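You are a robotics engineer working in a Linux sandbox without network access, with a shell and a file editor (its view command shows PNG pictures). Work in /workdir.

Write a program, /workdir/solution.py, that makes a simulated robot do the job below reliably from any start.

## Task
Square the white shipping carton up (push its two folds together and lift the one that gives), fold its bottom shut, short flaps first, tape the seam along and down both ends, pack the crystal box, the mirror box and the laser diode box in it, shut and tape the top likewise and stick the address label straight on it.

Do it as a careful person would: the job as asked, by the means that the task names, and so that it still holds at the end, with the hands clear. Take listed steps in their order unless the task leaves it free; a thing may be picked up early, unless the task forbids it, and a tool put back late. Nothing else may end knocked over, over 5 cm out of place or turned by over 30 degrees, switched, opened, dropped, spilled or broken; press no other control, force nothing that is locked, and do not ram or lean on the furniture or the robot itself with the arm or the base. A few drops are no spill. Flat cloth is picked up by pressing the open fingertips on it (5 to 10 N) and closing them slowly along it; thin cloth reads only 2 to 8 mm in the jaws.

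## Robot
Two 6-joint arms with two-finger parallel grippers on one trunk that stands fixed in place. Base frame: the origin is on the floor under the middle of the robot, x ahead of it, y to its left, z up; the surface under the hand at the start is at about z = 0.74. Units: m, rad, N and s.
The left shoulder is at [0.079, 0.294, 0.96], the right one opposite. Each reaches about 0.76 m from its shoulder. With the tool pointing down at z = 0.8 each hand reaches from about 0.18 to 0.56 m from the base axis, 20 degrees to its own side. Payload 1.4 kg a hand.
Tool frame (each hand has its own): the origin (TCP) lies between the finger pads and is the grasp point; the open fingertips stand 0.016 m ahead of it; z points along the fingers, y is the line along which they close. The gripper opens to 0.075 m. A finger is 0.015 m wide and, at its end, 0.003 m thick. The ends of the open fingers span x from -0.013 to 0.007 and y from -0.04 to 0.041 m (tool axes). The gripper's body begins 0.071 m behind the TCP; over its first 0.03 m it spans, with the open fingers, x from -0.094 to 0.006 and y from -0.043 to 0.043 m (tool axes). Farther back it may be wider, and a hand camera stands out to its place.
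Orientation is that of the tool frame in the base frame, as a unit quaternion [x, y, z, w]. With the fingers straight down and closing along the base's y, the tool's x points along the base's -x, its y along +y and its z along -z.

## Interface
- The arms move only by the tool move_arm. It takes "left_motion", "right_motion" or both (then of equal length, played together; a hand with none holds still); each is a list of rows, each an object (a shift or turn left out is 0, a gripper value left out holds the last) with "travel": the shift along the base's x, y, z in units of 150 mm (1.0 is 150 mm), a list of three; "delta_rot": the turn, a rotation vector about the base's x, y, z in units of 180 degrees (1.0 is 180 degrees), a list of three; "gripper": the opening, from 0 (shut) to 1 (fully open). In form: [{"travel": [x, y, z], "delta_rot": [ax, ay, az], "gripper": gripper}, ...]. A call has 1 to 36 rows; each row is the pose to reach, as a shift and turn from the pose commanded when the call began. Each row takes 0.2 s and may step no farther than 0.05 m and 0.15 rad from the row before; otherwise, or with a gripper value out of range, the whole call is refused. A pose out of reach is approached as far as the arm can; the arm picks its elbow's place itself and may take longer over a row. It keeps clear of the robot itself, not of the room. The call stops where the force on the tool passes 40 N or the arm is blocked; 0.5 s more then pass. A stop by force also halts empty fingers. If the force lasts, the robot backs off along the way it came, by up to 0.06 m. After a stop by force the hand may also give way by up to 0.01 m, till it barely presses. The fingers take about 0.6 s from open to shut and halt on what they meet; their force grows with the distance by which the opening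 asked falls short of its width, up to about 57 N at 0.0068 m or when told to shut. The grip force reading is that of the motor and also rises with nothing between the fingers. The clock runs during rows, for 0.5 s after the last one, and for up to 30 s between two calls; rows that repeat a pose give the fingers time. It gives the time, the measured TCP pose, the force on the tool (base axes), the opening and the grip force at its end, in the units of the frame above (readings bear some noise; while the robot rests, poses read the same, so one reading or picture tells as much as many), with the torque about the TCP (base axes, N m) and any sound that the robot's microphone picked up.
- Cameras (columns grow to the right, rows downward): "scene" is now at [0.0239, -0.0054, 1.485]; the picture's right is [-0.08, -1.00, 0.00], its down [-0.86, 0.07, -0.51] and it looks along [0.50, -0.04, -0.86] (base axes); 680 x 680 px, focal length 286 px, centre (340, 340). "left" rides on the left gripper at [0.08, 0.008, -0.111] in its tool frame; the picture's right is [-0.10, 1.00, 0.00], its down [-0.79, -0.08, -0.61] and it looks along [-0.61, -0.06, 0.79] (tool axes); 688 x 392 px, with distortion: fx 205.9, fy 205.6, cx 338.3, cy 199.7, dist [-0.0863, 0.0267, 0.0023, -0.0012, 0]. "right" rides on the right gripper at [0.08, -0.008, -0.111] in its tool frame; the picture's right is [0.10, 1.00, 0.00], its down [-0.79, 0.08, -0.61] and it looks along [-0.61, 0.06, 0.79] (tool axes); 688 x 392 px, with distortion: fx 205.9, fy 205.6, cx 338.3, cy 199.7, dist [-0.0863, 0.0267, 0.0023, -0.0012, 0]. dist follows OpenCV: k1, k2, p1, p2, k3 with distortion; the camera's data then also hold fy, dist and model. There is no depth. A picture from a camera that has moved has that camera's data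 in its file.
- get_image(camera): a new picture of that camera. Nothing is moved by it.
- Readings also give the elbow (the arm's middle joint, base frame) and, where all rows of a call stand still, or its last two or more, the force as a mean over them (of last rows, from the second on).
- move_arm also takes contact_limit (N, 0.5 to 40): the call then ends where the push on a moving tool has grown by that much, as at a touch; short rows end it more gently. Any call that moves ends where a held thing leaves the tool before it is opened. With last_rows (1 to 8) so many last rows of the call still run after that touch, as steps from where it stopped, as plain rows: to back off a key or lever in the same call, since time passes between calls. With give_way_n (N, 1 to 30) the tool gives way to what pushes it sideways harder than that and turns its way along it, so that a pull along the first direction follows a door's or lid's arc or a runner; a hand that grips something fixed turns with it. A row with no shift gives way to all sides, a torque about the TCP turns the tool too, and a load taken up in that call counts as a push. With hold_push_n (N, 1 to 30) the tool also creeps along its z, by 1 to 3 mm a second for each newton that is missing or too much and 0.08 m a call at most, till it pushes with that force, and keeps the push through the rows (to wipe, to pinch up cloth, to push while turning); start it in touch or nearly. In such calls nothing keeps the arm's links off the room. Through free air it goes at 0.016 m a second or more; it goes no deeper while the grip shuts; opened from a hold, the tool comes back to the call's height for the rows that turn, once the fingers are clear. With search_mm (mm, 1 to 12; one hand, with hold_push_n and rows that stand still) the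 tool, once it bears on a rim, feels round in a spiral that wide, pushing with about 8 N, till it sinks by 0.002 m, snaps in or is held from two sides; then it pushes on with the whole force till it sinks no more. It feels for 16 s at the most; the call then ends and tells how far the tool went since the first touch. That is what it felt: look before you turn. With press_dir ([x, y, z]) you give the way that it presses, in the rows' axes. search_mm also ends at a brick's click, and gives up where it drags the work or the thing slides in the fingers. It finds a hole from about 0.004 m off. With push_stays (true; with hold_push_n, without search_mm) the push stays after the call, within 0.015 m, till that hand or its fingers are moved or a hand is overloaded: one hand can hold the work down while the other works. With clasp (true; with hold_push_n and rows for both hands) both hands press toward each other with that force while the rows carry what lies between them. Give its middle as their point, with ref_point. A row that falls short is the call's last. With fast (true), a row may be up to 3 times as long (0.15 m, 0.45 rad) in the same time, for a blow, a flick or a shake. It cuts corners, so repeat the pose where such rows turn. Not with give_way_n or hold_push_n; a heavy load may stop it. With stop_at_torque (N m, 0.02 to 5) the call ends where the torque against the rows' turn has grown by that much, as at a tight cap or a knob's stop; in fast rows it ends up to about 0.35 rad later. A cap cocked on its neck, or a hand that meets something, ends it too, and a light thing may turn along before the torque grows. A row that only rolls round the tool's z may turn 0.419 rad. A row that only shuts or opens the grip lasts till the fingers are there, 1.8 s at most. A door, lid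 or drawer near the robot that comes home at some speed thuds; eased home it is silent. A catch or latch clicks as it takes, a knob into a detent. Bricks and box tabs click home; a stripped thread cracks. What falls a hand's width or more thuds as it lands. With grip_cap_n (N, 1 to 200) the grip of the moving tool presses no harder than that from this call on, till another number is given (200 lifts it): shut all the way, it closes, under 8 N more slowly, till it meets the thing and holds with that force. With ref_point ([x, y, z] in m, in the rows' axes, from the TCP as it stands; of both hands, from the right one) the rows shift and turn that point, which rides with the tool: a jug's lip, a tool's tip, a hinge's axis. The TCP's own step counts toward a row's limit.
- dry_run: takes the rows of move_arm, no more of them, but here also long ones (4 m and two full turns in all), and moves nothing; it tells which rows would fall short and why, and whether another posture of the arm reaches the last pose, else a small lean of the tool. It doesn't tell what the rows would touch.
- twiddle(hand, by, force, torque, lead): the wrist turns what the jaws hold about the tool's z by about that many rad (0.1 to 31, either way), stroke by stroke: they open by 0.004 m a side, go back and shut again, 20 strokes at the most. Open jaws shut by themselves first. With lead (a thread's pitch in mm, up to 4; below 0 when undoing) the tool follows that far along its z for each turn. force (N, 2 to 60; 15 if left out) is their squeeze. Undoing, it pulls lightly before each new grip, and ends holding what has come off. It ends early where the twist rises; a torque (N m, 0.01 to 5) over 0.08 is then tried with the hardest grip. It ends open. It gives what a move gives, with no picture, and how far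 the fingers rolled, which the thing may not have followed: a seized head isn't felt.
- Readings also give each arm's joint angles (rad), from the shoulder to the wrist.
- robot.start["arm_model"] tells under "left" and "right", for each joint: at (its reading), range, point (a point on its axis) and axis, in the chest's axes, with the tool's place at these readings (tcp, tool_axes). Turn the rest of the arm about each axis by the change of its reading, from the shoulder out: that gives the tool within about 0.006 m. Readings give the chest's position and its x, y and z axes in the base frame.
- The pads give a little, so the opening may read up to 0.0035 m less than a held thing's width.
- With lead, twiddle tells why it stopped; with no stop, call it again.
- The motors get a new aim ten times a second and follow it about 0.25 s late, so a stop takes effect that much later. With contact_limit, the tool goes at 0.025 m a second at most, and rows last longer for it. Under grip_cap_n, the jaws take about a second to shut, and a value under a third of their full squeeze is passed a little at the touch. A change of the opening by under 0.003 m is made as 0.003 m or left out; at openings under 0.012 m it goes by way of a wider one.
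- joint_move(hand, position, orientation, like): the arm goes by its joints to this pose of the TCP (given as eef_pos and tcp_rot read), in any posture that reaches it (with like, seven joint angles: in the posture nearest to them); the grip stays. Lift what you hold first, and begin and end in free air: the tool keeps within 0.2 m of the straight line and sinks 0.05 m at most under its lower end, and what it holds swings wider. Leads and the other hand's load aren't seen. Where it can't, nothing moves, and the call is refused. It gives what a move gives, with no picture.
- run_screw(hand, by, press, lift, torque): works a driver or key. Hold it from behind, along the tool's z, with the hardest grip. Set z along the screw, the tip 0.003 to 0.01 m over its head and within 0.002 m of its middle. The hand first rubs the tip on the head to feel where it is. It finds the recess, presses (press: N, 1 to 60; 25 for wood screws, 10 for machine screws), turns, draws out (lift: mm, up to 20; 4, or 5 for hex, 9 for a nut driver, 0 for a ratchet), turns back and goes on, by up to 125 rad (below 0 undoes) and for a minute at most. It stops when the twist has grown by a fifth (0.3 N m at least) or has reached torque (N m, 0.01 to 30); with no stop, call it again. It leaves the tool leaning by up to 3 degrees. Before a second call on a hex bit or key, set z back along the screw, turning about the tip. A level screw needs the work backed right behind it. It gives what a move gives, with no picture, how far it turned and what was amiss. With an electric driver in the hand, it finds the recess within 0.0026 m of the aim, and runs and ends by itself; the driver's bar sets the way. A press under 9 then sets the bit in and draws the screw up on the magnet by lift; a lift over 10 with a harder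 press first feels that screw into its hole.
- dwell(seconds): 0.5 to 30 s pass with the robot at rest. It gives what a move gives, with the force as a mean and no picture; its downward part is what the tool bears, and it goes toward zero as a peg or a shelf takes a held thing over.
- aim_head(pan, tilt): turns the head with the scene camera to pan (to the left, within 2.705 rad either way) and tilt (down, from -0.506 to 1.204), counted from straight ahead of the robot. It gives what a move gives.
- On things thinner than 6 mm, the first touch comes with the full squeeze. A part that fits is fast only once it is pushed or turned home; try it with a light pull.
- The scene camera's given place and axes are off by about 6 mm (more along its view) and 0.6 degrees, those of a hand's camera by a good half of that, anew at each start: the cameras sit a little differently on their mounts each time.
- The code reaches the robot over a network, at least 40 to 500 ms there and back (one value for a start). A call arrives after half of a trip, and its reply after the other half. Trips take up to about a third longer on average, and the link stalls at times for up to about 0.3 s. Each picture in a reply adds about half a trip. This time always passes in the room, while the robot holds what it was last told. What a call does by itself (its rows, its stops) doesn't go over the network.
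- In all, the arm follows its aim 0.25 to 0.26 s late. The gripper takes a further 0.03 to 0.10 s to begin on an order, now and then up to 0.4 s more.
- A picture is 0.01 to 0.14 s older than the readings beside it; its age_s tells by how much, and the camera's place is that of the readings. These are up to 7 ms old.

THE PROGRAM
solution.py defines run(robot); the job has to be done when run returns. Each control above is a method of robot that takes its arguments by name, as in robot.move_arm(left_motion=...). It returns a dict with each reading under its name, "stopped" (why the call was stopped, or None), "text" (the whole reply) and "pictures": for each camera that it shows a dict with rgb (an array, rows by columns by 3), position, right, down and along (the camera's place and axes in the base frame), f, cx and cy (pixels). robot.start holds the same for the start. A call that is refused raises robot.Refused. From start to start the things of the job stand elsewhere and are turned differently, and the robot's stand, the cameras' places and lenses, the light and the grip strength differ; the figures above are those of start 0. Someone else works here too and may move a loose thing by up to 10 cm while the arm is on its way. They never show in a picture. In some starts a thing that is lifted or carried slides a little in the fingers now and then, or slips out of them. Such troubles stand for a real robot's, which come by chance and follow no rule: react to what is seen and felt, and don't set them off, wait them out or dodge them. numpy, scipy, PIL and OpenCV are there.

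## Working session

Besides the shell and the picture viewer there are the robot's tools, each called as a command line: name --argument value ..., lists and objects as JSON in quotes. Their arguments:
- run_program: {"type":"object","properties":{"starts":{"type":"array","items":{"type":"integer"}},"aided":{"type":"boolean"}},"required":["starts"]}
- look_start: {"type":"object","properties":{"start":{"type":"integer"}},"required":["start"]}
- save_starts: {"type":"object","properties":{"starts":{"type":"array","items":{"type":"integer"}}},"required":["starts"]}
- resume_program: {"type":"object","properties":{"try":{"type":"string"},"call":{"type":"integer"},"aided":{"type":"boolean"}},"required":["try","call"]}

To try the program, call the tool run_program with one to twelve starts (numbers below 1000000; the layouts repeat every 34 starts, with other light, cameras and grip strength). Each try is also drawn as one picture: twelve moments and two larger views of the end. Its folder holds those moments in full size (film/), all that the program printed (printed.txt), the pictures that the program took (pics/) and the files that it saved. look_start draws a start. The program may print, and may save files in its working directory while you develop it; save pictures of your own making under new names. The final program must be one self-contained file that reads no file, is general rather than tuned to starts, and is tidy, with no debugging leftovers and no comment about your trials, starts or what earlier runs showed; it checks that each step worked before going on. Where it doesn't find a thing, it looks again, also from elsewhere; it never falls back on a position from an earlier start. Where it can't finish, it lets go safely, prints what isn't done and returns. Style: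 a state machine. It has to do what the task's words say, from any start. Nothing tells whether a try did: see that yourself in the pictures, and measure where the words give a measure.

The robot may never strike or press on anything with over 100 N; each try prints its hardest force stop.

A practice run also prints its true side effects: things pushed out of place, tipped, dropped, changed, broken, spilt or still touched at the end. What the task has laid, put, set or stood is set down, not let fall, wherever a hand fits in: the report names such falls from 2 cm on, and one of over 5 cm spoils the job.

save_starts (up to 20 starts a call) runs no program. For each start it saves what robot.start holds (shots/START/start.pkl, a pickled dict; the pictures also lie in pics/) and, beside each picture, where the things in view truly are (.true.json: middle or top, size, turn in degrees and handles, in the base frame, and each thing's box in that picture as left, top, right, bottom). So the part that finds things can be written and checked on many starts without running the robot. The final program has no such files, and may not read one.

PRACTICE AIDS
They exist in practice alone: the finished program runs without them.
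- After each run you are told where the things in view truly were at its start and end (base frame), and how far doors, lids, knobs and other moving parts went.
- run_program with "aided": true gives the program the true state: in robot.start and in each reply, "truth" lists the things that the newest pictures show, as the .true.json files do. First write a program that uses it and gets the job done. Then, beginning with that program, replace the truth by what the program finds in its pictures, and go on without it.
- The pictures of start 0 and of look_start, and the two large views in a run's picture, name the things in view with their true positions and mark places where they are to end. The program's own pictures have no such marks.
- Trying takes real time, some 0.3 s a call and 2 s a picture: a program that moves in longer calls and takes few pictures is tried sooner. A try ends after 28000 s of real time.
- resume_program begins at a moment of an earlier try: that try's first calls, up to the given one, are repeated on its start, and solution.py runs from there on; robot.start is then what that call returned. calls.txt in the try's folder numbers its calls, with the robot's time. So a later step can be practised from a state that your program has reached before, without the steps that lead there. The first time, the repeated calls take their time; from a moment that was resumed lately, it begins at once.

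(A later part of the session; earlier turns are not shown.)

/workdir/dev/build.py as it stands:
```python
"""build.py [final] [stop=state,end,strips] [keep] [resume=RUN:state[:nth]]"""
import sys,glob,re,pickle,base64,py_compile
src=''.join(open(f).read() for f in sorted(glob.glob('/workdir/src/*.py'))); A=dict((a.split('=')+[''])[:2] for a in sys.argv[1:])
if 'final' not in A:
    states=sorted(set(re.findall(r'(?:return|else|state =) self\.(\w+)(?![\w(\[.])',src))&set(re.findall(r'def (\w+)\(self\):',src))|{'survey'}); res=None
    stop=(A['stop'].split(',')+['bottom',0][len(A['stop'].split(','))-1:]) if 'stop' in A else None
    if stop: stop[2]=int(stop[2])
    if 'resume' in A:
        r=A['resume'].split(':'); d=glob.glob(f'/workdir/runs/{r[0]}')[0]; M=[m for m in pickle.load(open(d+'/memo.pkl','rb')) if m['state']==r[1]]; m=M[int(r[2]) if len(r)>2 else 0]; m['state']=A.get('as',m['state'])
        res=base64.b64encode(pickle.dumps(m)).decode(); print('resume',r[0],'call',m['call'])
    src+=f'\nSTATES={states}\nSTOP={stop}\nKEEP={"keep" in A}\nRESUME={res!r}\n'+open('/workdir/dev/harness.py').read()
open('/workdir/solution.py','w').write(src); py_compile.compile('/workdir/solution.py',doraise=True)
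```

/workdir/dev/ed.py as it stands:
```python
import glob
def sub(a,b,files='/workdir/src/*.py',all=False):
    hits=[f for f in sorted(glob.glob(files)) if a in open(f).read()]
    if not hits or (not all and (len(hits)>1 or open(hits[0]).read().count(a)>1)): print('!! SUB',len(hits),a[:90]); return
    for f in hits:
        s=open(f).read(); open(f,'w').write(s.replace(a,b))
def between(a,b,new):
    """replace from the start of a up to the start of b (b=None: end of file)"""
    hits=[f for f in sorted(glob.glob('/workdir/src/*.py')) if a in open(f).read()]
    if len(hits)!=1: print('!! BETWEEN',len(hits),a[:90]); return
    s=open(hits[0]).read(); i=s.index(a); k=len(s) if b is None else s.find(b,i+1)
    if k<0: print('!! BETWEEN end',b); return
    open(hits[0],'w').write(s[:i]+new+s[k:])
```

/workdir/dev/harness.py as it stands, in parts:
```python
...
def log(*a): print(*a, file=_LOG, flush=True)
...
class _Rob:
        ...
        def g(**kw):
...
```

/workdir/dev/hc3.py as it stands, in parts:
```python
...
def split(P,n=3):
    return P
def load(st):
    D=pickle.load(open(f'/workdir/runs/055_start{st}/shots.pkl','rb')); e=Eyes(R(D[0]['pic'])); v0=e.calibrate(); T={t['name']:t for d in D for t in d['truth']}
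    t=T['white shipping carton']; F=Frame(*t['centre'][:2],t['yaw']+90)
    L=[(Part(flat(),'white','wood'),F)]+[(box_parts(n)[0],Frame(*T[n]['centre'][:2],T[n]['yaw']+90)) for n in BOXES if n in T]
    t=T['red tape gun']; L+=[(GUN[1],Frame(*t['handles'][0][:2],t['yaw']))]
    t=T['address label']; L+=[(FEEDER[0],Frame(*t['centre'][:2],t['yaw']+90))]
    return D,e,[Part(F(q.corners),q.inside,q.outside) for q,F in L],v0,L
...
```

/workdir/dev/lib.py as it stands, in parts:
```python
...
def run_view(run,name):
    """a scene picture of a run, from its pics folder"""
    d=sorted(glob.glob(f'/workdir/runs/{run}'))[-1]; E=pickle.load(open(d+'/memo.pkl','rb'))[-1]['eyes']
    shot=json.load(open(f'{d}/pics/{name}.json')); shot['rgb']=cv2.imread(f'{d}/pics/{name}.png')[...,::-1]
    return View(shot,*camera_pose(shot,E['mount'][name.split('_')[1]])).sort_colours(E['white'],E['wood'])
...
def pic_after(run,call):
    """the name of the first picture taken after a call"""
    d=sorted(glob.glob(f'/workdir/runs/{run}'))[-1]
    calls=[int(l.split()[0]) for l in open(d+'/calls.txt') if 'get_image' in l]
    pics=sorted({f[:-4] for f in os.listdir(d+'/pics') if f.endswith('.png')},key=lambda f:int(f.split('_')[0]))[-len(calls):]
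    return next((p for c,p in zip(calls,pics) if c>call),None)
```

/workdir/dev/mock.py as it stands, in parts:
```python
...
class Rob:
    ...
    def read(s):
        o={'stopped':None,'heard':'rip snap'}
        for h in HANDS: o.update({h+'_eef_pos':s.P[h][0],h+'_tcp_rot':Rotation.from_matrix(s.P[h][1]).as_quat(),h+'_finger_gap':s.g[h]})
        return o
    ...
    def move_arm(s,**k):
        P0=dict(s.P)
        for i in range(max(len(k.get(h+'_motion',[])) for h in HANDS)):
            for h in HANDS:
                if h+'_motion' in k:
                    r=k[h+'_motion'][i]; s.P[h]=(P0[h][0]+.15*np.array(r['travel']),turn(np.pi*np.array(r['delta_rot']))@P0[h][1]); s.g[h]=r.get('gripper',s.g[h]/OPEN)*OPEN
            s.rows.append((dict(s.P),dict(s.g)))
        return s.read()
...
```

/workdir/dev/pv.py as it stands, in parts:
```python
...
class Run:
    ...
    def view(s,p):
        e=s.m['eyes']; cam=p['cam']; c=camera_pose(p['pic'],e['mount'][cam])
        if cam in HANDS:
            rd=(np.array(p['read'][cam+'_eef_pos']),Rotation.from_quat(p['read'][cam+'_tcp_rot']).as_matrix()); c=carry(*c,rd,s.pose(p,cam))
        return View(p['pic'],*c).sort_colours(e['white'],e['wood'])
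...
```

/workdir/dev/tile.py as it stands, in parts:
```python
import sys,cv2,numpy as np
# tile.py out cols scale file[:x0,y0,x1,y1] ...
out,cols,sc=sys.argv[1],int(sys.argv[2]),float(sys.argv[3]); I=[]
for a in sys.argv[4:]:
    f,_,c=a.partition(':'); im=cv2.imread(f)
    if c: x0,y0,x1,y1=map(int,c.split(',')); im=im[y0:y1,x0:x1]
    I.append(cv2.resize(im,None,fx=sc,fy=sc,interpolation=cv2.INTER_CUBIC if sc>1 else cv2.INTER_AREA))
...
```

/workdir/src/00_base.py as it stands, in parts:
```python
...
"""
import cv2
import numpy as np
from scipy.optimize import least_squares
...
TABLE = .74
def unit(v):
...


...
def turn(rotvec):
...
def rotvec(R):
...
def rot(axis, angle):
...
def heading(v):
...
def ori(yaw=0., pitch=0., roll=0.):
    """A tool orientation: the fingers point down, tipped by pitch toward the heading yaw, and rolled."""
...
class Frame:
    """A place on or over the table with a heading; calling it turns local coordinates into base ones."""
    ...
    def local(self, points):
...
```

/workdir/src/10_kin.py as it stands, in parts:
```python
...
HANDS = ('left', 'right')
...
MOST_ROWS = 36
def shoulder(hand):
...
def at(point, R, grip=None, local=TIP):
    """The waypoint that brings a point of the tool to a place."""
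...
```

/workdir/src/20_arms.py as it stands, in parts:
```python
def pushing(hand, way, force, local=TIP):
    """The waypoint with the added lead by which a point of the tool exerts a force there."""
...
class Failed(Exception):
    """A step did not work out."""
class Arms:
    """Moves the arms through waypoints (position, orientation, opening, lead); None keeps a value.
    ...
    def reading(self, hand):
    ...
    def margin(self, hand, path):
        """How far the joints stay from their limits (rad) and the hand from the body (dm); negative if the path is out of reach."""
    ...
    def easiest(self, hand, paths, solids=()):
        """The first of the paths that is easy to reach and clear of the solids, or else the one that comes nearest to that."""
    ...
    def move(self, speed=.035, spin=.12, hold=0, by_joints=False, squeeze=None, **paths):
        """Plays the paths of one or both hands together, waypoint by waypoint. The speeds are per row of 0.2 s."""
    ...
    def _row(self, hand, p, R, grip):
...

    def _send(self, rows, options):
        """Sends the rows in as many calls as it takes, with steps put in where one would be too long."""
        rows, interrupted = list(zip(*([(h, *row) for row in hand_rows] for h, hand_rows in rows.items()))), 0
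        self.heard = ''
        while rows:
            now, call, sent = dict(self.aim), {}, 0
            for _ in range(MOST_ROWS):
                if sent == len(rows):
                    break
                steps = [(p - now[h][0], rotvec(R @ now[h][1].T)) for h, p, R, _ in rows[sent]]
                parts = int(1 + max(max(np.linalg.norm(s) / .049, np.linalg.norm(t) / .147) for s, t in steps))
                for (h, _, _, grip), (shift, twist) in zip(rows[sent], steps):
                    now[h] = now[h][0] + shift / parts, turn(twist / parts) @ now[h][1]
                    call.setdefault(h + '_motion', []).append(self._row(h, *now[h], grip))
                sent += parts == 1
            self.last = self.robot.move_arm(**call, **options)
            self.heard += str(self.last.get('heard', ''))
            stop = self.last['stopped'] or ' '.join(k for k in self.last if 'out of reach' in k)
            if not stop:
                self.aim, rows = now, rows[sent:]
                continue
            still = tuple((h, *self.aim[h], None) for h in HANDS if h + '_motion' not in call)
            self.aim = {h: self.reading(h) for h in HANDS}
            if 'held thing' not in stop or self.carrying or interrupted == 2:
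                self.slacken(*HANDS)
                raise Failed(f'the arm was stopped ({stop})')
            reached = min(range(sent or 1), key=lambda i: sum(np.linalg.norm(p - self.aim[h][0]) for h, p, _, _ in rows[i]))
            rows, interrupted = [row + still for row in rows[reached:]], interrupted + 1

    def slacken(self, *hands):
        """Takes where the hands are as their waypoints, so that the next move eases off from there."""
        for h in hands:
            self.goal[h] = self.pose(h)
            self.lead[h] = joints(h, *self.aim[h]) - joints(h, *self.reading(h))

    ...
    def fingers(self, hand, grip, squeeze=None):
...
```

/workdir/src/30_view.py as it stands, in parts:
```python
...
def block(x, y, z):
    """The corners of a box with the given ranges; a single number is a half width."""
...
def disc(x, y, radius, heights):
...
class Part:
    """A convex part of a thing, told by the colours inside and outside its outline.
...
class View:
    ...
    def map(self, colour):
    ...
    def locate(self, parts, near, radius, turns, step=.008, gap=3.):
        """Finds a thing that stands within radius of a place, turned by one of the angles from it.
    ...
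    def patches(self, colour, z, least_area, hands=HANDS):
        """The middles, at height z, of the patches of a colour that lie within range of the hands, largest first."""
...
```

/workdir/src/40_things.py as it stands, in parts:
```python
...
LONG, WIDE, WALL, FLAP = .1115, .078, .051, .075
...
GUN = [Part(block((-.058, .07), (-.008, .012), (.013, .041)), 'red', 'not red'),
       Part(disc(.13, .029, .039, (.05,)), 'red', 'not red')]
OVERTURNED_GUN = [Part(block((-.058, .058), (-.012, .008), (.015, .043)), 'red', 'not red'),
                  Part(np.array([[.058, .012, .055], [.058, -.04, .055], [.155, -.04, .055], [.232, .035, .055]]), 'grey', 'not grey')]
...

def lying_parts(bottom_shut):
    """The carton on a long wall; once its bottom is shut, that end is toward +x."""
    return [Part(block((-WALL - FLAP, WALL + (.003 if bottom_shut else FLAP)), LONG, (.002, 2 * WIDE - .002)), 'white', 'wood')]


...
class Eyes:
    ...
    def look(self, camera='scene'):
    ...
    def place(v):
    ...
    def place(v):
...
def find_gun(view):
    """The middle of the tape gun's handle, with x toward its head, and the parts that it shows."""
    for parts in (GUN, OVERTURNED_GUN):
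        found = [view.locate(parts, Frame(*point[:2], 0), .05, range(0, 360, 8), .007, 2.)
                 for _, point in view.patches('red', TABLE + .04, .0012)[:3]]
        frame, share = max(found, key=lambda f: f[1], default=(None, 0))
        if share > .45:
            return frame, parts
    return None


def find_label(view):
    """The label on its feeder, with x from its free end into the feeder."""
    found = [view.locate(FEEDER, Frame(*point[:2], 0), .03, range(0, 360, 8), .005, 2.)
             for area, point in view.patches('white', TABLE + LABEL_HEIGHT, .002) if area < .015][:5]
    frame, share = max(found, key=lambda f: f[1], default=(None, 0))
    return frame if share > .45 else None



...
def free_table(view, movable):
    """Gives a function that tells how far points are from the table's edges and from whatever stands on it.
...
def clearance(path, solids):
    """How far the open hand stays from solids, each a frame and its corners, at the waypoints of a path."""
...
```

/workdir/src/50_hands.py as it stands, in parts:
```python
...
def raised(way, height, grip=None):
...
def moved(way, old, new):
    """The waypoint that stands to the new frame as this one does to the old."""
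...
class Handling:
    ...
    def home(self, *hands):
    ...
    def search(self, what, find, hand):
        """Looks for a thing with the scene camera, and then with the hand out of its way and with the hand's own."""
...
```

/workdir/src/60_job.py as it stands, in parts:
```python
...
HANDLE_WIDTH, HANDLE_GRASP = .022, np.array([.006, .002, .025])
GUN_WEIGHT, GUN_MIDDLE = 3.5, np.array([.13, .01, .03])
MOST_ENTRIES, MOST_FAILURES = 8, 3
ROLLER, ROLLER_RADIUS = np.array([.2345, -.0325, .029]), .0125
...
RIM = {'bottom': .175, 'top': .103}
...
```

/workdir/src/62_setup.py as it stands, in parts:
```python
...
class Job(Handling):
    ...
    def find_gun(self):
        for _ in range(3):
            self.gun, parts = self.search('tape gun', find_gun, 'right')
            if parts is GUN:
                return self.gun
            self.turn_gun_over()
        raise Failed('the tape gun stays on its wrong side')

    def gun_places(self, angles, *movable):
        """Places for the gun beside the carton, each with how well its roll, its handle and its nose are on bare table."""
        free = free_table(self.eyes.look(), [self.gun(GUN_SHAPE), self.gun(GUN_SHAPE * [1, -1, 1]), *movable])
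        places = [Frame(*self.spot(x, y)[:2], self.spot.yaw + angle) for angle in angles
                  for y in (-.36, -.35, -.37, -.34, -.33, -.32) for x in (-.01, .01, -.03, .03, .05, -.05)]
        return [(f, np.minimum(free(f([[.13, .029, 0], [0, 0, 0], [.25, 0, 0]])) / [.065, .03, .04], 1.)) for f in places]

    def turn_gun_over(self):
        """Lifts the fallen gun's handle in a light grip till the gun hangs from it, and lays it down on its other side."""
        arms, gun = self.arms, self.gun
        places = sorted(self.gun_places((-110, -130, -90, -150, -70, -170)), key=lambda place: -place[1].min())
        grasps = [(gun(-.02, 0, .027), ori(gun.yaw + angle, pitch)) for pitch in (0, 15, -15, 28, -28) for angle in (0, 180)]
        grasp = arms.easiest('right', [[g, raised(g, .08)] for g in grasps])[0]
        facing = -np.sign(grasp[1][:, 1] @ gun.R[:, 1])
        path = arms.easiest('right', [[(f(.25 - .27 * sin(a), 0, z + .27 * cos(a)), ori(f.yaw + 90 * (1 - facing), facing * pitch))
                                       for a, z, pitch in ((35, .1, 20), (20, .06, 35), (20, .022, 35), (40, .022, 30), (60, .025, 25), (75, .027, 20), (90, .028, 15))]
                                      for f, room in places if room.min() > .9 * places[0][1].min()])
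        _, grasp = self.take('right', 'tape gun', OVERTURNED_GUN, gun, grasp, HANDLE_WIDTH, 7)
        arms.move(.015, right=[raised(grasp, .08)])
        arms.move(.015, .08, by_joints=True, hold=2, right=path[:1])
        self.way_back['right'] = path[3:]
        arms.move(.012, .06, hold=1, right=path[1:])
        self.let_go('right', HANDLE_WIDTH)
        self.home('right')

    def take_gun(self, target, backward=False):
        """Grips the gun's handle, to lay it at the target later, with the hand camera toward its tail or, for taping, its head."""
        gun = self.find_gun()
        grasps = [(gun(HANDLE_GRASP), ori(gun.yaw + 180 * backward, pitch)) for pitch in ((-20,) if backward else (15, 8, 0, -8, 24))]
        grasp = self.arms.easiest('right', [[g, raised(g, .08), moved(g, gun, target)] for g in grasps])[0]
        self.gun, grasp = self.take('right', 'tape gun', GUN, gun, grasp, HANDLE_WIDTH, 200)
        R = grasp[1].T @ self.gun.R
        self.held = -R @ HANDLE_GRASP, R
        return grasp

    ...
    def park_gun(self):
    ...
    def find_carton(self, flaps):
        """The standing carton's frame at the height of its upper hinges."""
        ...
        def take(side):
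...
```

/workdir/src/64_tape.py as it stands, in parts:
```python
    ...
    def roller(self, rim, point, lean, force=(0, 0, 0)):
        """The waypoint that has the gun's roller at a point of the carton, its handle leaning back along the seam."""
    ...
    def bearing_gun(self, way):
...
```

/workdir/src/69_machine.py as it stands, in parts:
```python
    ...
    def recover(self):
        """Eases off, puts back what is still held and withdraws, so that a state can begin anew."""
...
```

```bash
cd /workdir && python3 - <<'E'
import sys; sys.path.insert(0,'dev')
from ed import *
sub("import cv2\n","import re\n\nimport cv2\n")
between("    def _send(self, rows, options):","    def slacken(",'''    def _next_call(self, rows):
        """The motions for one call, with steps put in where a row would be too long; and, after each step, the aims and the rows done."""
        now, call, progress, done = dict(self.aim), {}, [], 0
        while done < len(rows) and len(progress) < MOST_ROWS:
            steps = [(p - now[h][0], rotvec(R @ now[h][1].T)) for h, p, R, _ in rows[done]]
            parts = int(1 + max(max(np.linalg.norm(s) / .049, np.linalg.norm(t) / .147) for s, t in steps))
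            for (h, _, _, grip), (shift, twist) in zip(rows[done], steps):
                now[h] = now[h][0] + shift / parts, turn(twist / parts) @ now[h][1]
                call.setdefault(h + '_motion', []).append(self._row(h, *now[h], grip))
            done += parts == 1
            progress.append((dict(now), done))
        return call, progress

    def _send(self, rows, options):
        """Sends the rows in as many calls as it takes, and goes on after a row that falls a little short."""
        rows, interrupted = list(zip(*([(h, *row) for row in hand_rows] for h, hand_rows in rows.items()))), 0
        self.heard = ''
        while rows:
            call, progress = self._next_call(rows)
            self.last = self.robot.move_arm(**call, **options)
            self.heard += str(self.last.get('heard', ''))
            stop = self.last['stopped']
            if not stop:
                short = re.findall(r'row (\\d+):.*?short by ([\\d.]+) m', str([v for k, v in self.last.items() if 'out of reach' in k]))
                self.aim, done = progress[min((int(row) for row, _ in short), default=0) - 1]
                rows = rows[done:]
                if all(float(distance) < .015 for _, distance in short):
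                    continue
                self.slacken(*HANDS)
                raise Failed('a pose is out of reach')
            still = tuple((h, *self.aim[h], None) for h in HANDS if h + '_motion' not in call)
            self.aim = {h: self.reading(h) for h in HANDS}
            if 'held thing' not in stop or self.carrying or interrupted == 2:
                self.slacken(*HANDS)
                raise Failed(f'the arm was stopped ({stop})')
            reached = min(range(progress[-1][1] or 1), key=lambda i: sum(np.linalg.norm(p - self.aim[h][0]) for h, p, _, _ in rows[i]))
            rows, interrupted = [row + still for row in rows[reached:]], interrupted + 1

''')
between("    def turn_gun_over(self):","        facing = ",'''    def handle_grasp(self, paths, head):
        """The start of the easiest path with the gun. Where there is none, the gun is dragged to its place by the fingertips on its head."""
        arms, solids = self.arms, [(self.carton, block(WIDE, LONG, (0, RIM[self.end] + .05)))] if self.carton else []
        if not self.gun_place or any(arms.margin('right', path) > -.02 and clearance(path[:2], solids) > 0 for path in paths):
            return arms.easiest('right', paths, solids)[0]
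        points = np.linspace(self.gun(head), self.gun_place(head * Z), 5)
        path = arms.easiest('right', [[raised(at(points[0], R), .07, 0.)] + [at(point, R) for point in points] for R in (
            ori(heading(points[0] - shoulder('right')) + yaw, pitch) for pitch in (15, 25, 35, 42, 55) for yaw in (0, 45, 90))], solids)
        arms.move(by_joints=True, right=path[:1])
        arms.move(.015, right=[raised(path[1], .01), pushing('right', path[1], -6 * Z)])
        arms.move(.012, hold=1, right=[pushing('right', way, 3 * unit(points[-1] - points[0]) - 6 * Z) for way in path[2:]])
        arms.shift(.02, right=[.02 * Z, .08 * Z])
        raise Failed('the tape gun had to be dragged within reach')

    def turn_gun_over(self):
        """Lifts the fallen gun's handle in a light grip till the gun hangs from it, and lays it down on its other side."""
        arms, gun = self.arms, self.gun
        places = sorted(self.gun_places((-110, -130, -90, -150, -70, -170)), key=lambda place: -place[1].min())
        grasps = [(gun(-.02, 0, .027), ori(gun.yaw + angle, pitch)) for pitch in (0, 15, -15, 28, -28) for angle in (0, 180)]
        grasp = self.handle_grasp([[g, raised(g, .08)] for g in grasps], np.array([.125, -.015, .056]))
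''')
between('''        grasps = [(gun(HANDLE_GRASP), ori(gun.yaw + 180 * backward''',"        self.gun, grasp = self.take('right', 'tape gun', GUN",'''        holds = [(180, -20)] if backward else [(angle, pitch) for angle in (0, 180) for pitch in (15, 8, 0, -8, 24, -20)]
        grasps = [(gun(HANDLE_GRASP), ori(gun.yaw + angle, pitch)) for angle, pitch in holds]
        grasp = self.handle_grasp([[g, raised(g, .08), moved(g, gun, target)] for g in grasps], np.array([.13, .029, .05]))
''')
sub("MOST_ENTRIES, MOST_FAILURES = 8, 3","MOST_ENTRIES, MOST_FAILURES = 12, 6")
E
cat > /tmp/chk.py <<'E'
exec(open('/workdir/dev/lib.py').read())
import json
class R: start=pickle.load(open('/workdir/shots/0/start.pkl','rb'))
A=Arms(R)
for n in range(34):
    T=[t for f in glob.glob(f'/workdir/shots/{n}/pics/*.true.json') for t in (lambda j:j if isinstance(j,list) else j.get('things',j.get('truth')))(json.load(open(f))) if t['name']=='red tape gun']
    if not T: print(n,'none'); continue
    t=T[0]; y=t['yaw']; gun=Frame(*(np.array(t['centre'])-rot(Z,y)@[.09,.02,0])[:2],y); tg=Frame(.40,-.465,-110)
    P=[[g,raised(g,.08),moved(g,gun,tg)] for g in [(gun(.006,.002,.025),ori(y+a,p)) for a in (0,180) for p in (15,8,0,-8,24,-20)]]
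    m=[A.margin('right',p) for p in P]; print(n,np.round(gun.pose,2),round(max(m[:6]),2),round(max(m[6:]),2),end=' | ')
E
python3 /tmp/chk.py
```

```text
0 none
1 [ 0.39 -0.5  19.  ] 0.66 -0.03 | 2 none
3 none
4 none
5 none
6 none
7 [ 0.42 -0.53 33.  ] 0.61 0.27 | 8 none
9 none
10 none
11 [ 0.42 -0.51 24.  ] 0.61 0.05 | 12 [ 0.4  -0.54 24.  ] 0.61 0.15 | 13 none
14 [ 0.33 -0.48  5.  ] 0.66 -0.22 | 15 [  0.25  -0.37 -10.  ] 0.34 -0.81 | 16 none
17 none
18 none
19 [ 0.46 -0.5  17.  ] 0.61 -0.19 | 20 none
21 none
22 none
23 none
24 none
25 none
26 [  0.41  -0.5  -13.  ] 0.66 -0.73 | 27 none
28 none
29 [ 0.36 -0.41 -9.  ] 0.66 -0.84 | 30 [ 0.36 -0.51  4.  ] 0.66 -0.26 | 31 [ 0.3  -0.39  5.  ] 0.53 -0.44 | 32 none
33 [  0.08  -0.48 -16.  ] -0.02 -0.04 | 
```

```bash
cd /workdir && cat > src/68_exp.py <<'E'

    def exp(self):
        self.drops = getattr(self, 'drops', [(2, .5), (3, .4), (3, 1), (4, .5), (4, 1), (2, 1), (1, 1), (3, .7)])
        self.park_gun()
        if not self.drops:
            return None
        arms, rim = self.arms, self.find_carton('shut')
        grasp = self.take_gun(self.gun_place, backward=True)
        place = moved(grasp, self.gun, self.gun_place)
        via = [self.bearing_gun(way) for way in (raised(place, .03), raised(place, .15), (self.spot(.05, -.345, .3), ori(self.spot.yaw + 40, 34)))]
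        via += [self.roller(rim, (0, -.16, .05), 18), self.roller(rim, (0, -.04, .05), 10)]
        k, t = self.drops.pop(0)
        a, b = via[k - 1], via[k]
        arms.move(.03, .11, right=via[:k] + [(a[0] + t * (b[0] - a[0]), turn(t * rotvec(b[1] @ a[1].T)) @ a[1], None, a[3] + t * (b[3] - a[3]))])
        arms.carrying = False
        arms.fingers('right', .032)
        self.way_back['right'] = None
        self.recover()
        self.eyes.look()
        log('DROP', k, t, _N[0], _T.get('red tape gun'))
        self.boxes = {str(i): self.spot for i in range(len(self.drops))}
        return self.exp
E
python3 dev/build.py resume=127_start57:tape:4 as=exp
```

```text
resume 127_start57 call 609
```

resume_program --try "127_start57" --call 609 --aided true

```text
start 57: the program ran to its end; ended at 1558 s after 166 calls; force stops 0; side effects: none; picture: runs/129_start57/film.png
truly, at the start (base frame, m): white shipping carton middle [0.395, -0.004, 0.742], turned -113.0 degrees; crystal box middle [0.351, 0.317, 0.757], turned 160.0 degrees; white shipping carton inside top [0.354, 0.013, 0.818], turned -113.0 degrees; mirror box middle [0.438, 0.241, 0.757], turned -12.0 degrees; laser diode box middle [0.276, 0.195, 0.755], turned -55.0 degrees; address label middle [0.53, 0.256, 0.815], turned -91.0 degrees; white shipping carton back bottom flap middle [0.255, -0.108, 0.751], turned to 0.0 degrees (shut 90.0, open 0.0); white shipping carton front bottom flap middle [0.313, 0.03, 0.742], turned to 0.0 degrees (shut 90.0, open 0.0); white shipping carton left bottom flap middle [0.33, 0.061, 0.748], turned to 0.0 degrees (shut 90.0, open 0.0); white shipping carton back wall middle [0.337, -0.142, 0.751], turned to 178.0 degrees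 (shut 90.0, open 0.0); white shipping carton left wall middle [0.408, 0.028, 0.748], turned to 2.0 degrees (shut 90.0, open 0.0); label feeder middle [0.556, 0.256, 0.777], turned -91.0 degrees; white shipping carton back top flap middle [0.419, -0.177, 0.751], turned to 0.0 degrees (shut 90.0, open 0.0); white shipping carton front top flap middle [0.477, -0.039, 0.742], turned to 0.0 degrees (shut 90.0, open 0.0); white shipping carton left top flap middle [0.487, -0.005, 0.748], turned to 0.0 degrees (shut 90.0, open 0.0); leaflet middle [0.676, -0.064, 0.873], turned -87.0 degrees
truly, at the end (base frame, m): white shipping carton middle [0.519, -0.148, 0.792], turned -98.0 degrees; address label middle [0.53, 0.256, 0.815], turned -91.0 degrees; white shipping carton right wall middle [0.428, -0.249, 0.792], turned to 89.3 degrees (shut 90.0, open 0.0); white shipping carton right top flap middle [0.433, -0.211, 0.839], turned to 89.9 degrees (shut 90.0, open 0.0); label feeder middle [0.556, 0.256, 0.777], turned -91.0 degrees; red tape gun middle [0.554, -0.621, 0.781], turned 91.0 degrees; white shipping carton back top flap middle [0.404, -0.134, 0.843], turned to 90.1 degrees (shut 90.0, open 0.0); white shipping carton back wall middle [0.366, -0.129, 0.792], turned to 90.7 degrees (shut 90.0, open 0.0)
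truly, parts that move: white shipping carton back bottom flap turns from 90 (shut) to 0 (open) degrees: 0 at the start, 0 to 0 on the way, 0 at the end; white shipping carton front bottom flap turns from 90 (shut) to 0 (open) degrees: 0 at the start, 0 to 0 on the way, 0 at the end; white shipping carton left bottom flap turns from 90 (shut) to 0 (open) degrees: 0 at the start, 0 to 0 on the way, 0 at the end; white shipping carton back wall turns from 90 (shut) to 0 (open) degrees: 178 at the start, 90.7 to 178 on the way, 90.7 at the end; white shipping carton left wall turns from 90 (shut) to 0 (open) degrees: 2 at the start, 2 to 89.3 on the way, 89.3 at the end; white shipping carton back top flap turns from 90 (shut) to 0 (open) degrees: 0 at the start, 0 to 90.1 on the way, 90.1 at the end; white shipping carton front top flap turns from 90 (shut) to 0 (open) degrees: 0 at the start, 0 to 90.2 on the way, 90.2 at the end; white shipping carton left top flap turns from 90 (shut) to 0 (open) degrees: 0 at the start, 0 to 89.9 on the way, 89.9 at the end
exp: the tape gun is no longer where it was
exp: the tape gun is not to be seen
exp: the tape gun is not to be seen
exp: the tape gun is not to be seen
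exp: the tape gun is not to be seen
exp: the tape gun is not to be seen
exp: the tape gun is not to be seen
Not done: exp (top) and all that follows it.
```

```bash
cd /workdir && grep "DROP\|!!\|find_gun\|^END\|Error" runs/129*/log.txt | cut -c1-170
```

```text
  ? find_gun ('(0.383,-0.467,253.1)', True) T(0.595,-0.159,-8.0)
  ? find_gun ('(0.383,-0.467,253.2)', True) T(0.595,-0.159,-8.0)
DROP 2 0.5 628 {'name': 'red tape gun', 'centre': [0.357, -0.448, 0.769], 'size': [0.307, 0.125, 0.058], 'yaw': -97.0, 'tilt': 0, 'foot_top_z': [0.74, 0.798], 'handles': 
  ? find_gun ('(0.350,-0.350,263.3)', True) T(0.595,-0.159,-8.0)
  ? find_gun ('(0.350,-0.350,263.2)', True) T(0.595,-0.159,-8.0)
  ? find_gun ('(0.393,-0.461,249.6)', True) T(0.595,-0.159,-8.0)
  ? find_gun ('(0.393,-0.461,249.7)', True) T(0.595,-0.159,-8.0)
DROP 3 0.4 660 {'name': 'red tape gun', 'centre': [0.556, -0.621, 0.781], 'size': [0.307, 0.125, 0.058], 'yaw': 92.0, 'tilt': 90, 'foot_top_z': [0.643, 0.919], 'handles':
  ? find_gun ('(0.544,-0.620,272.1)', False) T(0.595,-0.159,-8.0)
!! exp Failed('the tape gun is no longer where it was')
  ? find_gun None T(0.595,-0.159,-8.0)
  675 [1414] search:843<find_gun:1081 r e[-3,4,1] a1 F[0,-1,-1] g75 m11   | C[0.519, -0.148, 0.792] y-98 t90 w89 bat=90 let=90 rit=90 frt=90
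  ? find_gun None T(0.595,-0.159,-8.0)
  ? find_gun None T(0.595,-0.159,-8.0)
  679 [1419] search:843<find_gun:1081 r e[-2,2,2] a0 F[0,0,-1] g75 m11   | C[0.519, -0.148, 0.792] y-98 t90 w89 bat=90 let=90 rit=90 frt=90
  ? find_gun None T(0.595,-0.159,-8.0)
  ? find_gun None T(0.595,-0.159,-8.0)
!! exp Failed('the tape gun is not to be seen')
  ? find_gun None T(0.595,-0.159,-8.0)
  692 [1439] search:843<find_gun:1081 r e[-3,3,2] a1 F[0,-1,-1] g75 m11   | C[0.519, -0.148, 0.792] y-98 t90 w89 bat=90 let=90 rit=90 frt=90
  ? find_gun None T(0.595,-0.159,-8.0)
  ? find_gun None T(0.595,-0.159,-8.0)
  696 [1444] search:843<find_gun:1081 r e[-2,3,2] a1 F[0,0,-2] g75 m11   | C[0.519, -0.148, 0.792] y-98 t90 w89 bat=90 let=90 rit=90 frt=90
  ? find_gun None T(0.595,-0.159,-8.0)
  ? find_gun None T(0.595,-0.159,-8.0)
!! exp Failed('the tape gun is not to be seen')
  ? find_gun None T(0.595,-0.159,-8.0)
  709 [1463] search:843<find_gun:1081 r e[-3,3,1] a1 F[0,0,0] g75 m11   | C[0.519, -0.148, 0.792] y-98 t90 w89 bat=90 let=90 rit=90 frt=90
  ? find_gun None T(0.595,-0.159,-8.0)
  ? find_gun None T(0.595,-0.159,-8.0)
  713 [1468] search:843<find_gun:1081 r e[0,2,2] a0 F[0,0,-2] g75 m11   | C[0.519, -0.148, 0.792] y-98 t90 w89 bat=90 let=90 rit=90 frt=90
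  ? find_gun None T(0.595,-0.159,-8.0)
  ? find_gun None T(0.595,-0.159,-8.0)
!! exp Failed('the tape gun is not to be seen')
  ? find_gun None T(0.595,-0.159,-8.0)
  726 [1488] search:843<find_gun:1081 r e[-2,4,1] a1 F[0,-1,0] g75 m11   | C[0.519, -0.148, 0.792] y-98 t90 w89 bat=90 let=90 rit=90 frt=90
  ? find_gun None T(0.595,-0.159,-8.0)
  ? find_gun None T(0.595,-0.159,-8.0)
  730 [1493] search:843<find_gun:1081 r e[-1,2,1] a0 F[0,0,0] g75 m11   | C[0.519, -0.148, 0.792] y-98 t90 w89 bat=90 let=90 rit=90 frt=90
  ? find_gun None T(0.595,-0.159,-8.0)
  ? find_gun None T(0.595,-0.159,-8.0)
!! exp Failed('the tape gun is not to be seen')
  ? find_gun None T(0.595,-0.159,-8.0)
  743 [1512] search:843<find_gun:1081 r e[-3,2,1] a1 F[0,0,-1] g75 m11   | C[0.519, -0.148, 0.792] y-98 t90 w89 bat=90 let=90 rit=90 frt=90
  ? find_gun None T(0.595,-0.159,-8.0)
  ? find_gun None T(0.595,-0.159,-8.0)
  747 [1517] search:843<find_gun:1081 r e[-2,2,2] a0 F[0,0,-1] g75 m11   | C[0.519, -0.148, 0.792] y-98 t90 w89 bat=90 let=90 rit=90 frt=90
  ? find_gun None T(0.595,-0.159,-8.0)
  ? find_gun None T(0.595,-0.159,-8.0)
!! exp Failed('the tape gun is not to be seen')
  ? find_gun None T(0.595,-0.159,-8.0)
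  760 [1537] search:843<find_gun:1081 r e[-3,3,0] a1 F[0,0,0] g75 m11   | C[0.519, -0.148, 0.792] y-98 t90 w89 bat=90 let=90 rit=90 frt=90
  ? find_gun None T(0.595,-0.159,-8.0)
  ? find_gun None T(0.595,-0.159,-8.0)
  764 [1542] search:843<find_gun:1081 r e[-1,3,3] a0 F[0,0,-2] g75 m11   | C[0.519, -0.148, 0.792] y-98 t90 w89 bat=90 let=90 rit=90 frt=90
  ? find_gun None T(0.595,-0.159,-8.0)
  ? find_gun None T(0.595,-0.159,-8.0)
!! exp Failed('the tape gun is not to be seen')
END C[0.519, -0.148, 0.792] y-98 t90 w89 bat=90 let=90 rit=90 frt=90 {'left': [0.0, 1.8, -1.4, 1.0, 0.7, -2.0, -0.6, -0.2, 1.7], 'right': [-0.4, -0.9, 2.0, -1.4, 1.6, -1.
```

```bash
cd /workdir && python3 - <<'E'
exec(open('dev/lib.py').read())
print(pic_after('129*',659),pic_after('129*',664),pic_after('129*',666),pic_after('129*',672), sorted(os.listdir('runs/129_start57/pics'))[:60:2])
E
grep "DROP 3" runs/129*/log.txt | cut -c1-600; sed -n '659,675p' runs/129*/calls.txt | tr '\n' ';'
```

```text
None None None None ['671_scene.json', '672_scene.json', '673_scene.json', '674_scene.json', '677_right.json', '690_scene.json', '691_scene.json', '692_scene.json', '695_right.json', '704_scene.json', '705_scene.json', '706_scene.json', '709_right.json', '722_scene.json', '723_scene.json', '724_scene.json', '727_right.json', '736_scene.json', '738_scene.json', '739_right.json', '742_scene.json', '743_right.json', '753_scene.json', '755_scene.json', '756_right.json', '759_scene.json', '760_right.json', '770_scene.json', '772_scene.json', '773_right.json']
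DROP 3 0.4 660 {'name': 'red tape gun', 'centre': [0.556, -0.621, 0.781], 'size': [0.307, 0.125, 0.058], 'yaw': 92.0, 'tilt': 90, 'foot_top_z': [0.643, 0.919], 'handles': [[0.559, -0.708, 0.743]]}
659 1385.3 s move_arm;660 1385.6 s get_image;661 1386.0 s get_image;662 1386.8 s get_image;663 1392.0 s move_arm;664 1393.4 s move_arm;665 1393.7 s get_image;666 1395.7 s move_arm;667 1397.1 s move_arm;668 1399.5 s move_arm;669 1404.0 s move_arm;670 1405.0 s move_arm;671 1406.6 s move_arm;672 1409.2 s move_arm;673 1410.8 s move_arm;674 1411.1 s get_image;675 1413.9 s move_arm;
```

```bash
cd /workdir && ls runs/129*/pics | grep png | head -12 | tr '\n' ' '; P=runs/129_start57/pics; python3 dev/tile.py /tmp/a.png 2 2 $P/704_scene.png:380,150,680,346 $P/709_right.png:150,0,450,196 $P/706_scene.png:380,150,680,346 $P/727_right.png:150,0,450,196; ls $P | grep right.png | tr '\n' ' '
```

```text
671_scene.png 672_scene.png 673_scene.png 674_scene.png 677_right.png 690_scene.png 691_scene.png 692_scene.png 695_right.png 704_scene.png 705_scene.png 706_scene.png 677_right.png 695_right.png 709_right.png 727_right.png 739_right.png 743_right.png 756_right.png 760_right.png 773_right.png 777_right.png 790_right.png 794_right.png 807_right.png 811_right.png 824_right.png 828_right.png 
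```

View /tmp/a.png

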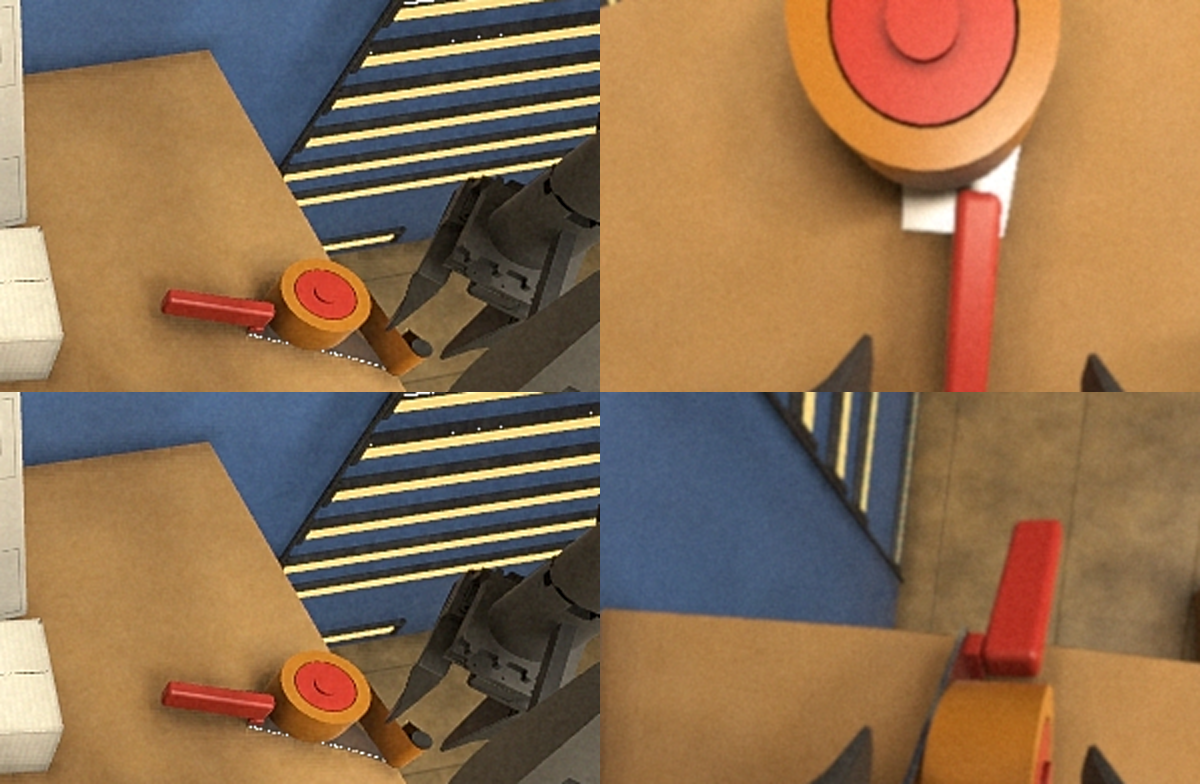

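```bash
cd /workdir && cat > /tmp/via.py <<'E'
exec(open('/workdir/dev/lib.py').read()); exec(open('/workdir/src/60_job.py').read())
class Rb: start=pickle.load(open('/workdir/shots/0/start.pkl','rb'))
A=Arms(Rb); spot=Frame(.41,-.105,0)
gun=Frame(.40,-.465,-110); g=(gun(HANDLE_GRASP),ori(gun.yaw+180,-20)); R=g[1].T@gun.R; held=(-R@HANDLE_GRASP,R)
SH=np.r_[disc(.13,.029,.058,(0,.058)),disc(.2345,-.0325,.016,(0,.058)),block((-.058,.07),(-.008,.012),(.013,.041))]
def roller(rim,point,lean):
    Rt=rim.R@rot(X,lean)@np.column_stack([-Z,-Y,-X])@R.T
    return at(rim(point),Rt,None,held[0]+R@ROLLER)
def show(via,rim,n=3):
    L=0;pp=via[0][0]
    for a,b in zip(via,via[1:]):
        for t in np.arange(1,n+1)/n:
            p=a[0]+t*(b[0]-a[0]); Q=turn(t*rotvec(b[1]@a[1].T))@a[1]; L+=np.linalg.norm(p-pp); pp=p
            pts=p+(held[0]+SH@R.T)@Q.T; ro=p+Q@(held[0]+R@ROLLER); G=Q@R
            loc=rim.local(pts); cl=np.maximum(abs(loc[:,:2])-[WIDE,LONG],0); cl=np.hypot(np.linalg.norm(cl,axis=1),np.maximum(loc[:,2],0)).min()
            print(f'L{L:.2f} tcp{np.round(p,2)} roller{np.round(ro,2)} low {pts[:,2].min()-TABLE:.3f} pitch {np.degrees(np.arcsin(-G[2,0])):.0f} zup {G[2,2]:.2f} m{np.degrees(A.margin("right",[(p,Q)])):.0f} clear {cl:.3f}')
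        print()
if __name__=='__main__':
  rim=Frame(.43,-.14,-5,TABLE+.103)
  show([g,raised(g,.15),(spot(.05,-.345,.3),ori(40,34)),roller(rim,(0,-.16,.05),18)],rim)
E
python3 /tmp/via.py
```

```text
L0.05 tcp[ 0.4  -0.47  0.82] roller[ 0.29 -0.67  0.82] low 0.050 pitch 0 zup 1.00 m37 clear 0.157
L0.10 tcp[ 0.4  -0.47  0.86] roller[ 0.29 -0.67  0.87] low 0.100 pitch 0 zup 1.00 m34 clear 0.157
L0.15 tcp[ 0.4  -0.47  0.92] roller[ 0.29 -0.67  0.92] low 0.150 pitch 0 zup 1.00 m24 clear 0.168

L0.20 tcp[ 0.42 -0.46  0.96] roller[ 0.28 -0.64  0.89] low 0.116 pitch 18 zup 0.95 m15 clear 0.192
L0.24 tcp[ 0.44 -0.46  1.  ] roller[ 0.3  -0.58  0.87] low 0.092 pitch 36 zup 0.81 m8 clear 0.236
L0.29 tcp[ 0.46 -0.45  1.04] roller[ 0.33 -0.51  0.86] low 0.088 pitch 54 zup 0.59 m7 clear 0.225

L0.32 tcp[ 0.44 -0.43  1.06] roller[ 0.34 -0.43  0.85] low 0.087 pitch 67 zup 0.38 m31 clear 0.158
L0.35 tcp[ 0.43 -0.42  1.08] roller[ 0.37 -0.36  0.86] low 0.103 pitch 76 zup 0.18 m50 clear 0.089
L0.38 tcp[ 0.41 -0.4   1.1 ] roller[ 0.42 -0.3   0.89] low 0.137 pitch 72 zup -0.00 m53 clear 0.054
```

```bash
cd /workdir && python3 - <<'E'
import sys; sys.path.insert(0,'dev')
from ed import *
sub('''def lying_parts(bottom_shut):''','''def gun_on_edge(pitch):
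    """The tape gun's handle and roll as it stands on the roll, with its nose raised by pitch and its plate toward -y."""
    handle, roll = ((shape - [.13, .029, .029]) @ (rot(Y, -pitch) @ rot(X, -90)).T
                    for shape in (GUN[0].corners, disc(.13, .029, .056, (.006, .054))))
    shift = .056 * Z - handle.mean(0) * X
    return [Part(handle + shift, 'red', 'not red'), Part(roll + shift, 'tape', 'not tape')]


def gun_head(parts):
    """The middle of the top of the tape gun's head."""
    return np.append(parts[1].corners[:, :2].mean(0), parts[1].corners[:, 2].max())


def lying_parts(bottom_shut):''')
between("    for parts in (GUN, OVERTURNED_GUN):\n        found","def find_label",'''    best, most = None, .45
    for parts in (GUN, OVERTURNED_GUN, *map(gun_on_edge, (22, 35, -52))):
        for _, point in view.patches('red', TABLE + parts[0].corners[:, 2].mean() + .012, .0012)[:3]:
            frame, share = view.locate(parts, Frame(*point[:2], 0), .05, range(0, 360, 8), .007, 2.)
            if share > most:
                best, most = (frame, parts), share
        if most > .7:
            break
    return best


''')
between("        for _ in range(3):\n            self.gun, parts = self.search","    def gun_places",'''        """Finds the tape gun, and lays it on its plate if it has fallen otherwise."""
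        for _ in range(4):
            self.gun, parts = self.search('tape gun', find_gun, 'right')
            if parts is GUN:
                return self.gun
            if parts is OVERTURNED_GUN:
                self.turn_gun_over()
            else:
                free = free_table(self.eyes.look(), [self.gun(part.corners) for part in parts])
                self.drag_gun(parts, max((self.gun(gun_head(parts) + [0, y, -.035]) for y in (-.08, .08)), key=lambda end: min(free(end)[0], .025)))
        raise Failed('the tape gun stays on its wrong side')

    def drag_gun(self, parts, end):
        """Presses the fingertips on the gun's head and draws them to the end point."""
        arms, points = self.arms, np.linspace(self.gun(gun_head(parts)), end, 5)
        path = arms.easiest('right', [[raised(at(points[0], R), .07, 0.)] + [at(point, R) for point in points] for R in (
            ori(heading(points[0] - shoulder('right')) + yaw, pitch) for pitch in (15, 25, 35, 42, 55) for yaw in (0, 45, 90))], self.solids())
        arms.move(by_joints=True, right=path[:1])
        arms.move(.015, right=[raised(path[1], .01), pushing('right', path[1], -5 * Z)])
        arms.move(.012, hold=1, right=[pushing('right', way, 2.5 * unit(end - points[0]) - 5 * Z) for way in path[2:]])
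        arms.shift(.02, right=[.02 * Z, .08 * Z])
        self.home('right')

    def solids(self):
        return [(self.carton, block(WIDE, LONG, (0, RIM[self.end] + .05)))] if self.carton else []

''')
between("    def handle_grasp(self, paths, head):","    def turn_gun_over",'''    def handle_grasp(self, parts, paths):
        """The start of the easiest of these paths with the gun. Where none can be taken, the gun is dragged to its place first."""
        if self.gun_place and not any(self.arms.margin('right', path) > -.02 and clearance(path[:2], self.solids()) > 0 for path in paths):
            self.drag_gun(parts, self.gun_place(gun_head(parts) * Z))
            raise Failed('the tape gun had to be dragged within reach')
        return self.arms.easiest('right', paths, self.solids())[0]

''')
sub("self.handle_grasp([[g, raised(g, .08)] for g in grasps], np.array([.125, -.015, .056]))","self.handle_grasp(OVERTURNED_GUN, [[g, raised(g, .08)] for g in grasps])")
sub("self.handle_grasp([[g, raised(g, .08), moved(g, gun, target)] for g in grasps], np.array([.13, .029, .05]))","self.handle_grasp(GUN, [[g, raised(g, .08), moved(g, gun, target)] for g in grasps])")
sub("raised(place, .15), (self.spot(.05, -.345, .3)","raised(place, .1), (self.spot(.05, -.345, .27)",all=True)
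E
cat > /tmp/t.py <<'E'
exec(open('/workdir/dev/lib.py').read())
import time
def allfits(view):
    o=[]
    for parts in (GUN, OVERTURNED_GUN, *map(gun_on_edge, (22, 35, -52))):
        F=[view.locate(parts, Frame(*point[:2], 0), .05, range(0, 360, 8), .007, 2.) for _, point in view.patches('red', TABLE + parts[0].corners[:, 2].mean() + .012, .0012)[:3]]
        f,s=max(F,key=lambda f:f[1],default=(None,0)); o.append(f'{s:.2f}'+(f'{np.round(f.pose,2).tolist()}' if s>.4 else ''))
    return ' '.join(o)
if __name__=='__main__':
  for run,n in (('129*','704_scene'),('129*','722_scene'),('129*','736_scene'),('129*','738_scene')):
    t=time.time(); print(n,allfits(run_view(run,n)),round(time.time()-t,1))
  for d in sorted(glob.glob('/workdir/runs/1[12]7_*')):
    n=sorted(f[:-4] for f in os.listdir(d+'/pics') if f.endswith('scene.png'))[2]
    print(d[-7:],allfits(run_view(d.split('/')[-1],n)))
E
python3 /tmp/t.py
```

```text
704_scene 0.96[0.39, -0.46, 249.61] 0.42[0.39, -0.47, 247.65] 0.44[0.39, -0.46, 232.72] 0.43[0.4, -0.48, 221.47] 0.36 0.8
722_scene 0.25 0.48[0.56, -0.63, 262.95] 0.38 0.58[0.55, -0.7, 91.47] 0.28 0.8
736_scene 0.25 0.44[0.56, -0.63, 263.15] 0.40 0.58[0.55, -0.7, 90.96] 0.26 0.8
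738_scene 0.00 0.00 0.00 0.00 0.00 0.0
start42 0.96[0.35, -0.51, 347.92] 0.37 0.51[0.34, -0.5, 4.42] 0.55[0.35, -0.51, 14.17] 0.34
start43 0.98[0.35, -0.39, 2.48] 0.38 0.46[0.34, -0.38, 19.0] 0.54[0.36, -0.4, 28.09] 0.32
start50 0.96[0.44, -0.55, 10.19] 0.33 0.62[0.43, -0.54, 34.26] 0.69[0.46, -0.56, 49.25] 0.33
start51 0.81[0.45, -0.4, 348.13] 0.33 0.37 0.44[0.46, -0.4, 3.08] 0.32
start53 0.98[0.45, -0.49, 16.47] 0.38 0.60[0.45, -0.48, 37.9] 0.67[0.47, -0.5, 54.22] 0.35
start54 0.94[0.46, -0.51, 355.7] 0.39 0.52[0.45, -0.5, 14.34] 0.60[0.48, -0.52, 25.84] 0.34
start55 0.98[0.32, -0.44, -2.18] 0.35 0.50[0.31, -0.43, 13.18] 0.71[0.33, -0.45, 25.82] 0.40
start56 0.96[0.48, -0.5, 16.92] 0.38 0.67[0.48, -0.49, 41.83] 0.66[0.5, -0.51, 56.43] 0.36
start57 0.96[0.38, -0.47, 21.56] 0.40 0.74[0.38, -0.46, 42.23] 0.63[0.4, -0.47, 56.63] 0.40[0.41, -0.34, 307.59]
start59 0.98[0.54, -0.47, 12.25] 0.36 0.48[0.53, -0.46, 34.83] 0.63[0.56, -0.47, 48.09] 0.33
start61 0.96[0.44, -0.51, 25.48] 0.38 0.62[0.44, -0.5, 47.82] 0.59[0.47, -0.51, 64.28] 0.34
start62 0.96[0.52, -0.46, -3.76] 0.41[0.52, -0.46, -2.69] 0.52[0.51, -0.45, 14.43] 0.51[0.53, -0.47, 22.87] 0.32
```

```bash
cd /workdir && python3 - <<'E'
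import sys; sys.path.insert(0,'dev')
from ed import *
sub("        if most > .7:\n            break\n","        if best and parts is GUN:\n            break\n")
sub("[(2, .5), (3, .4), (3, 1), (4, .5), (4, 1), (2, 1), (1, 1), (3, .7)]","[(3, .4), (2, 1), (3, 1), (3, .7), (2, .7), (4, .5), (4, 1)]")
E
python3 dev/build.py resume=127_start57:tape:4 as=exp
```

```text
resume 127_start57 call 609
```

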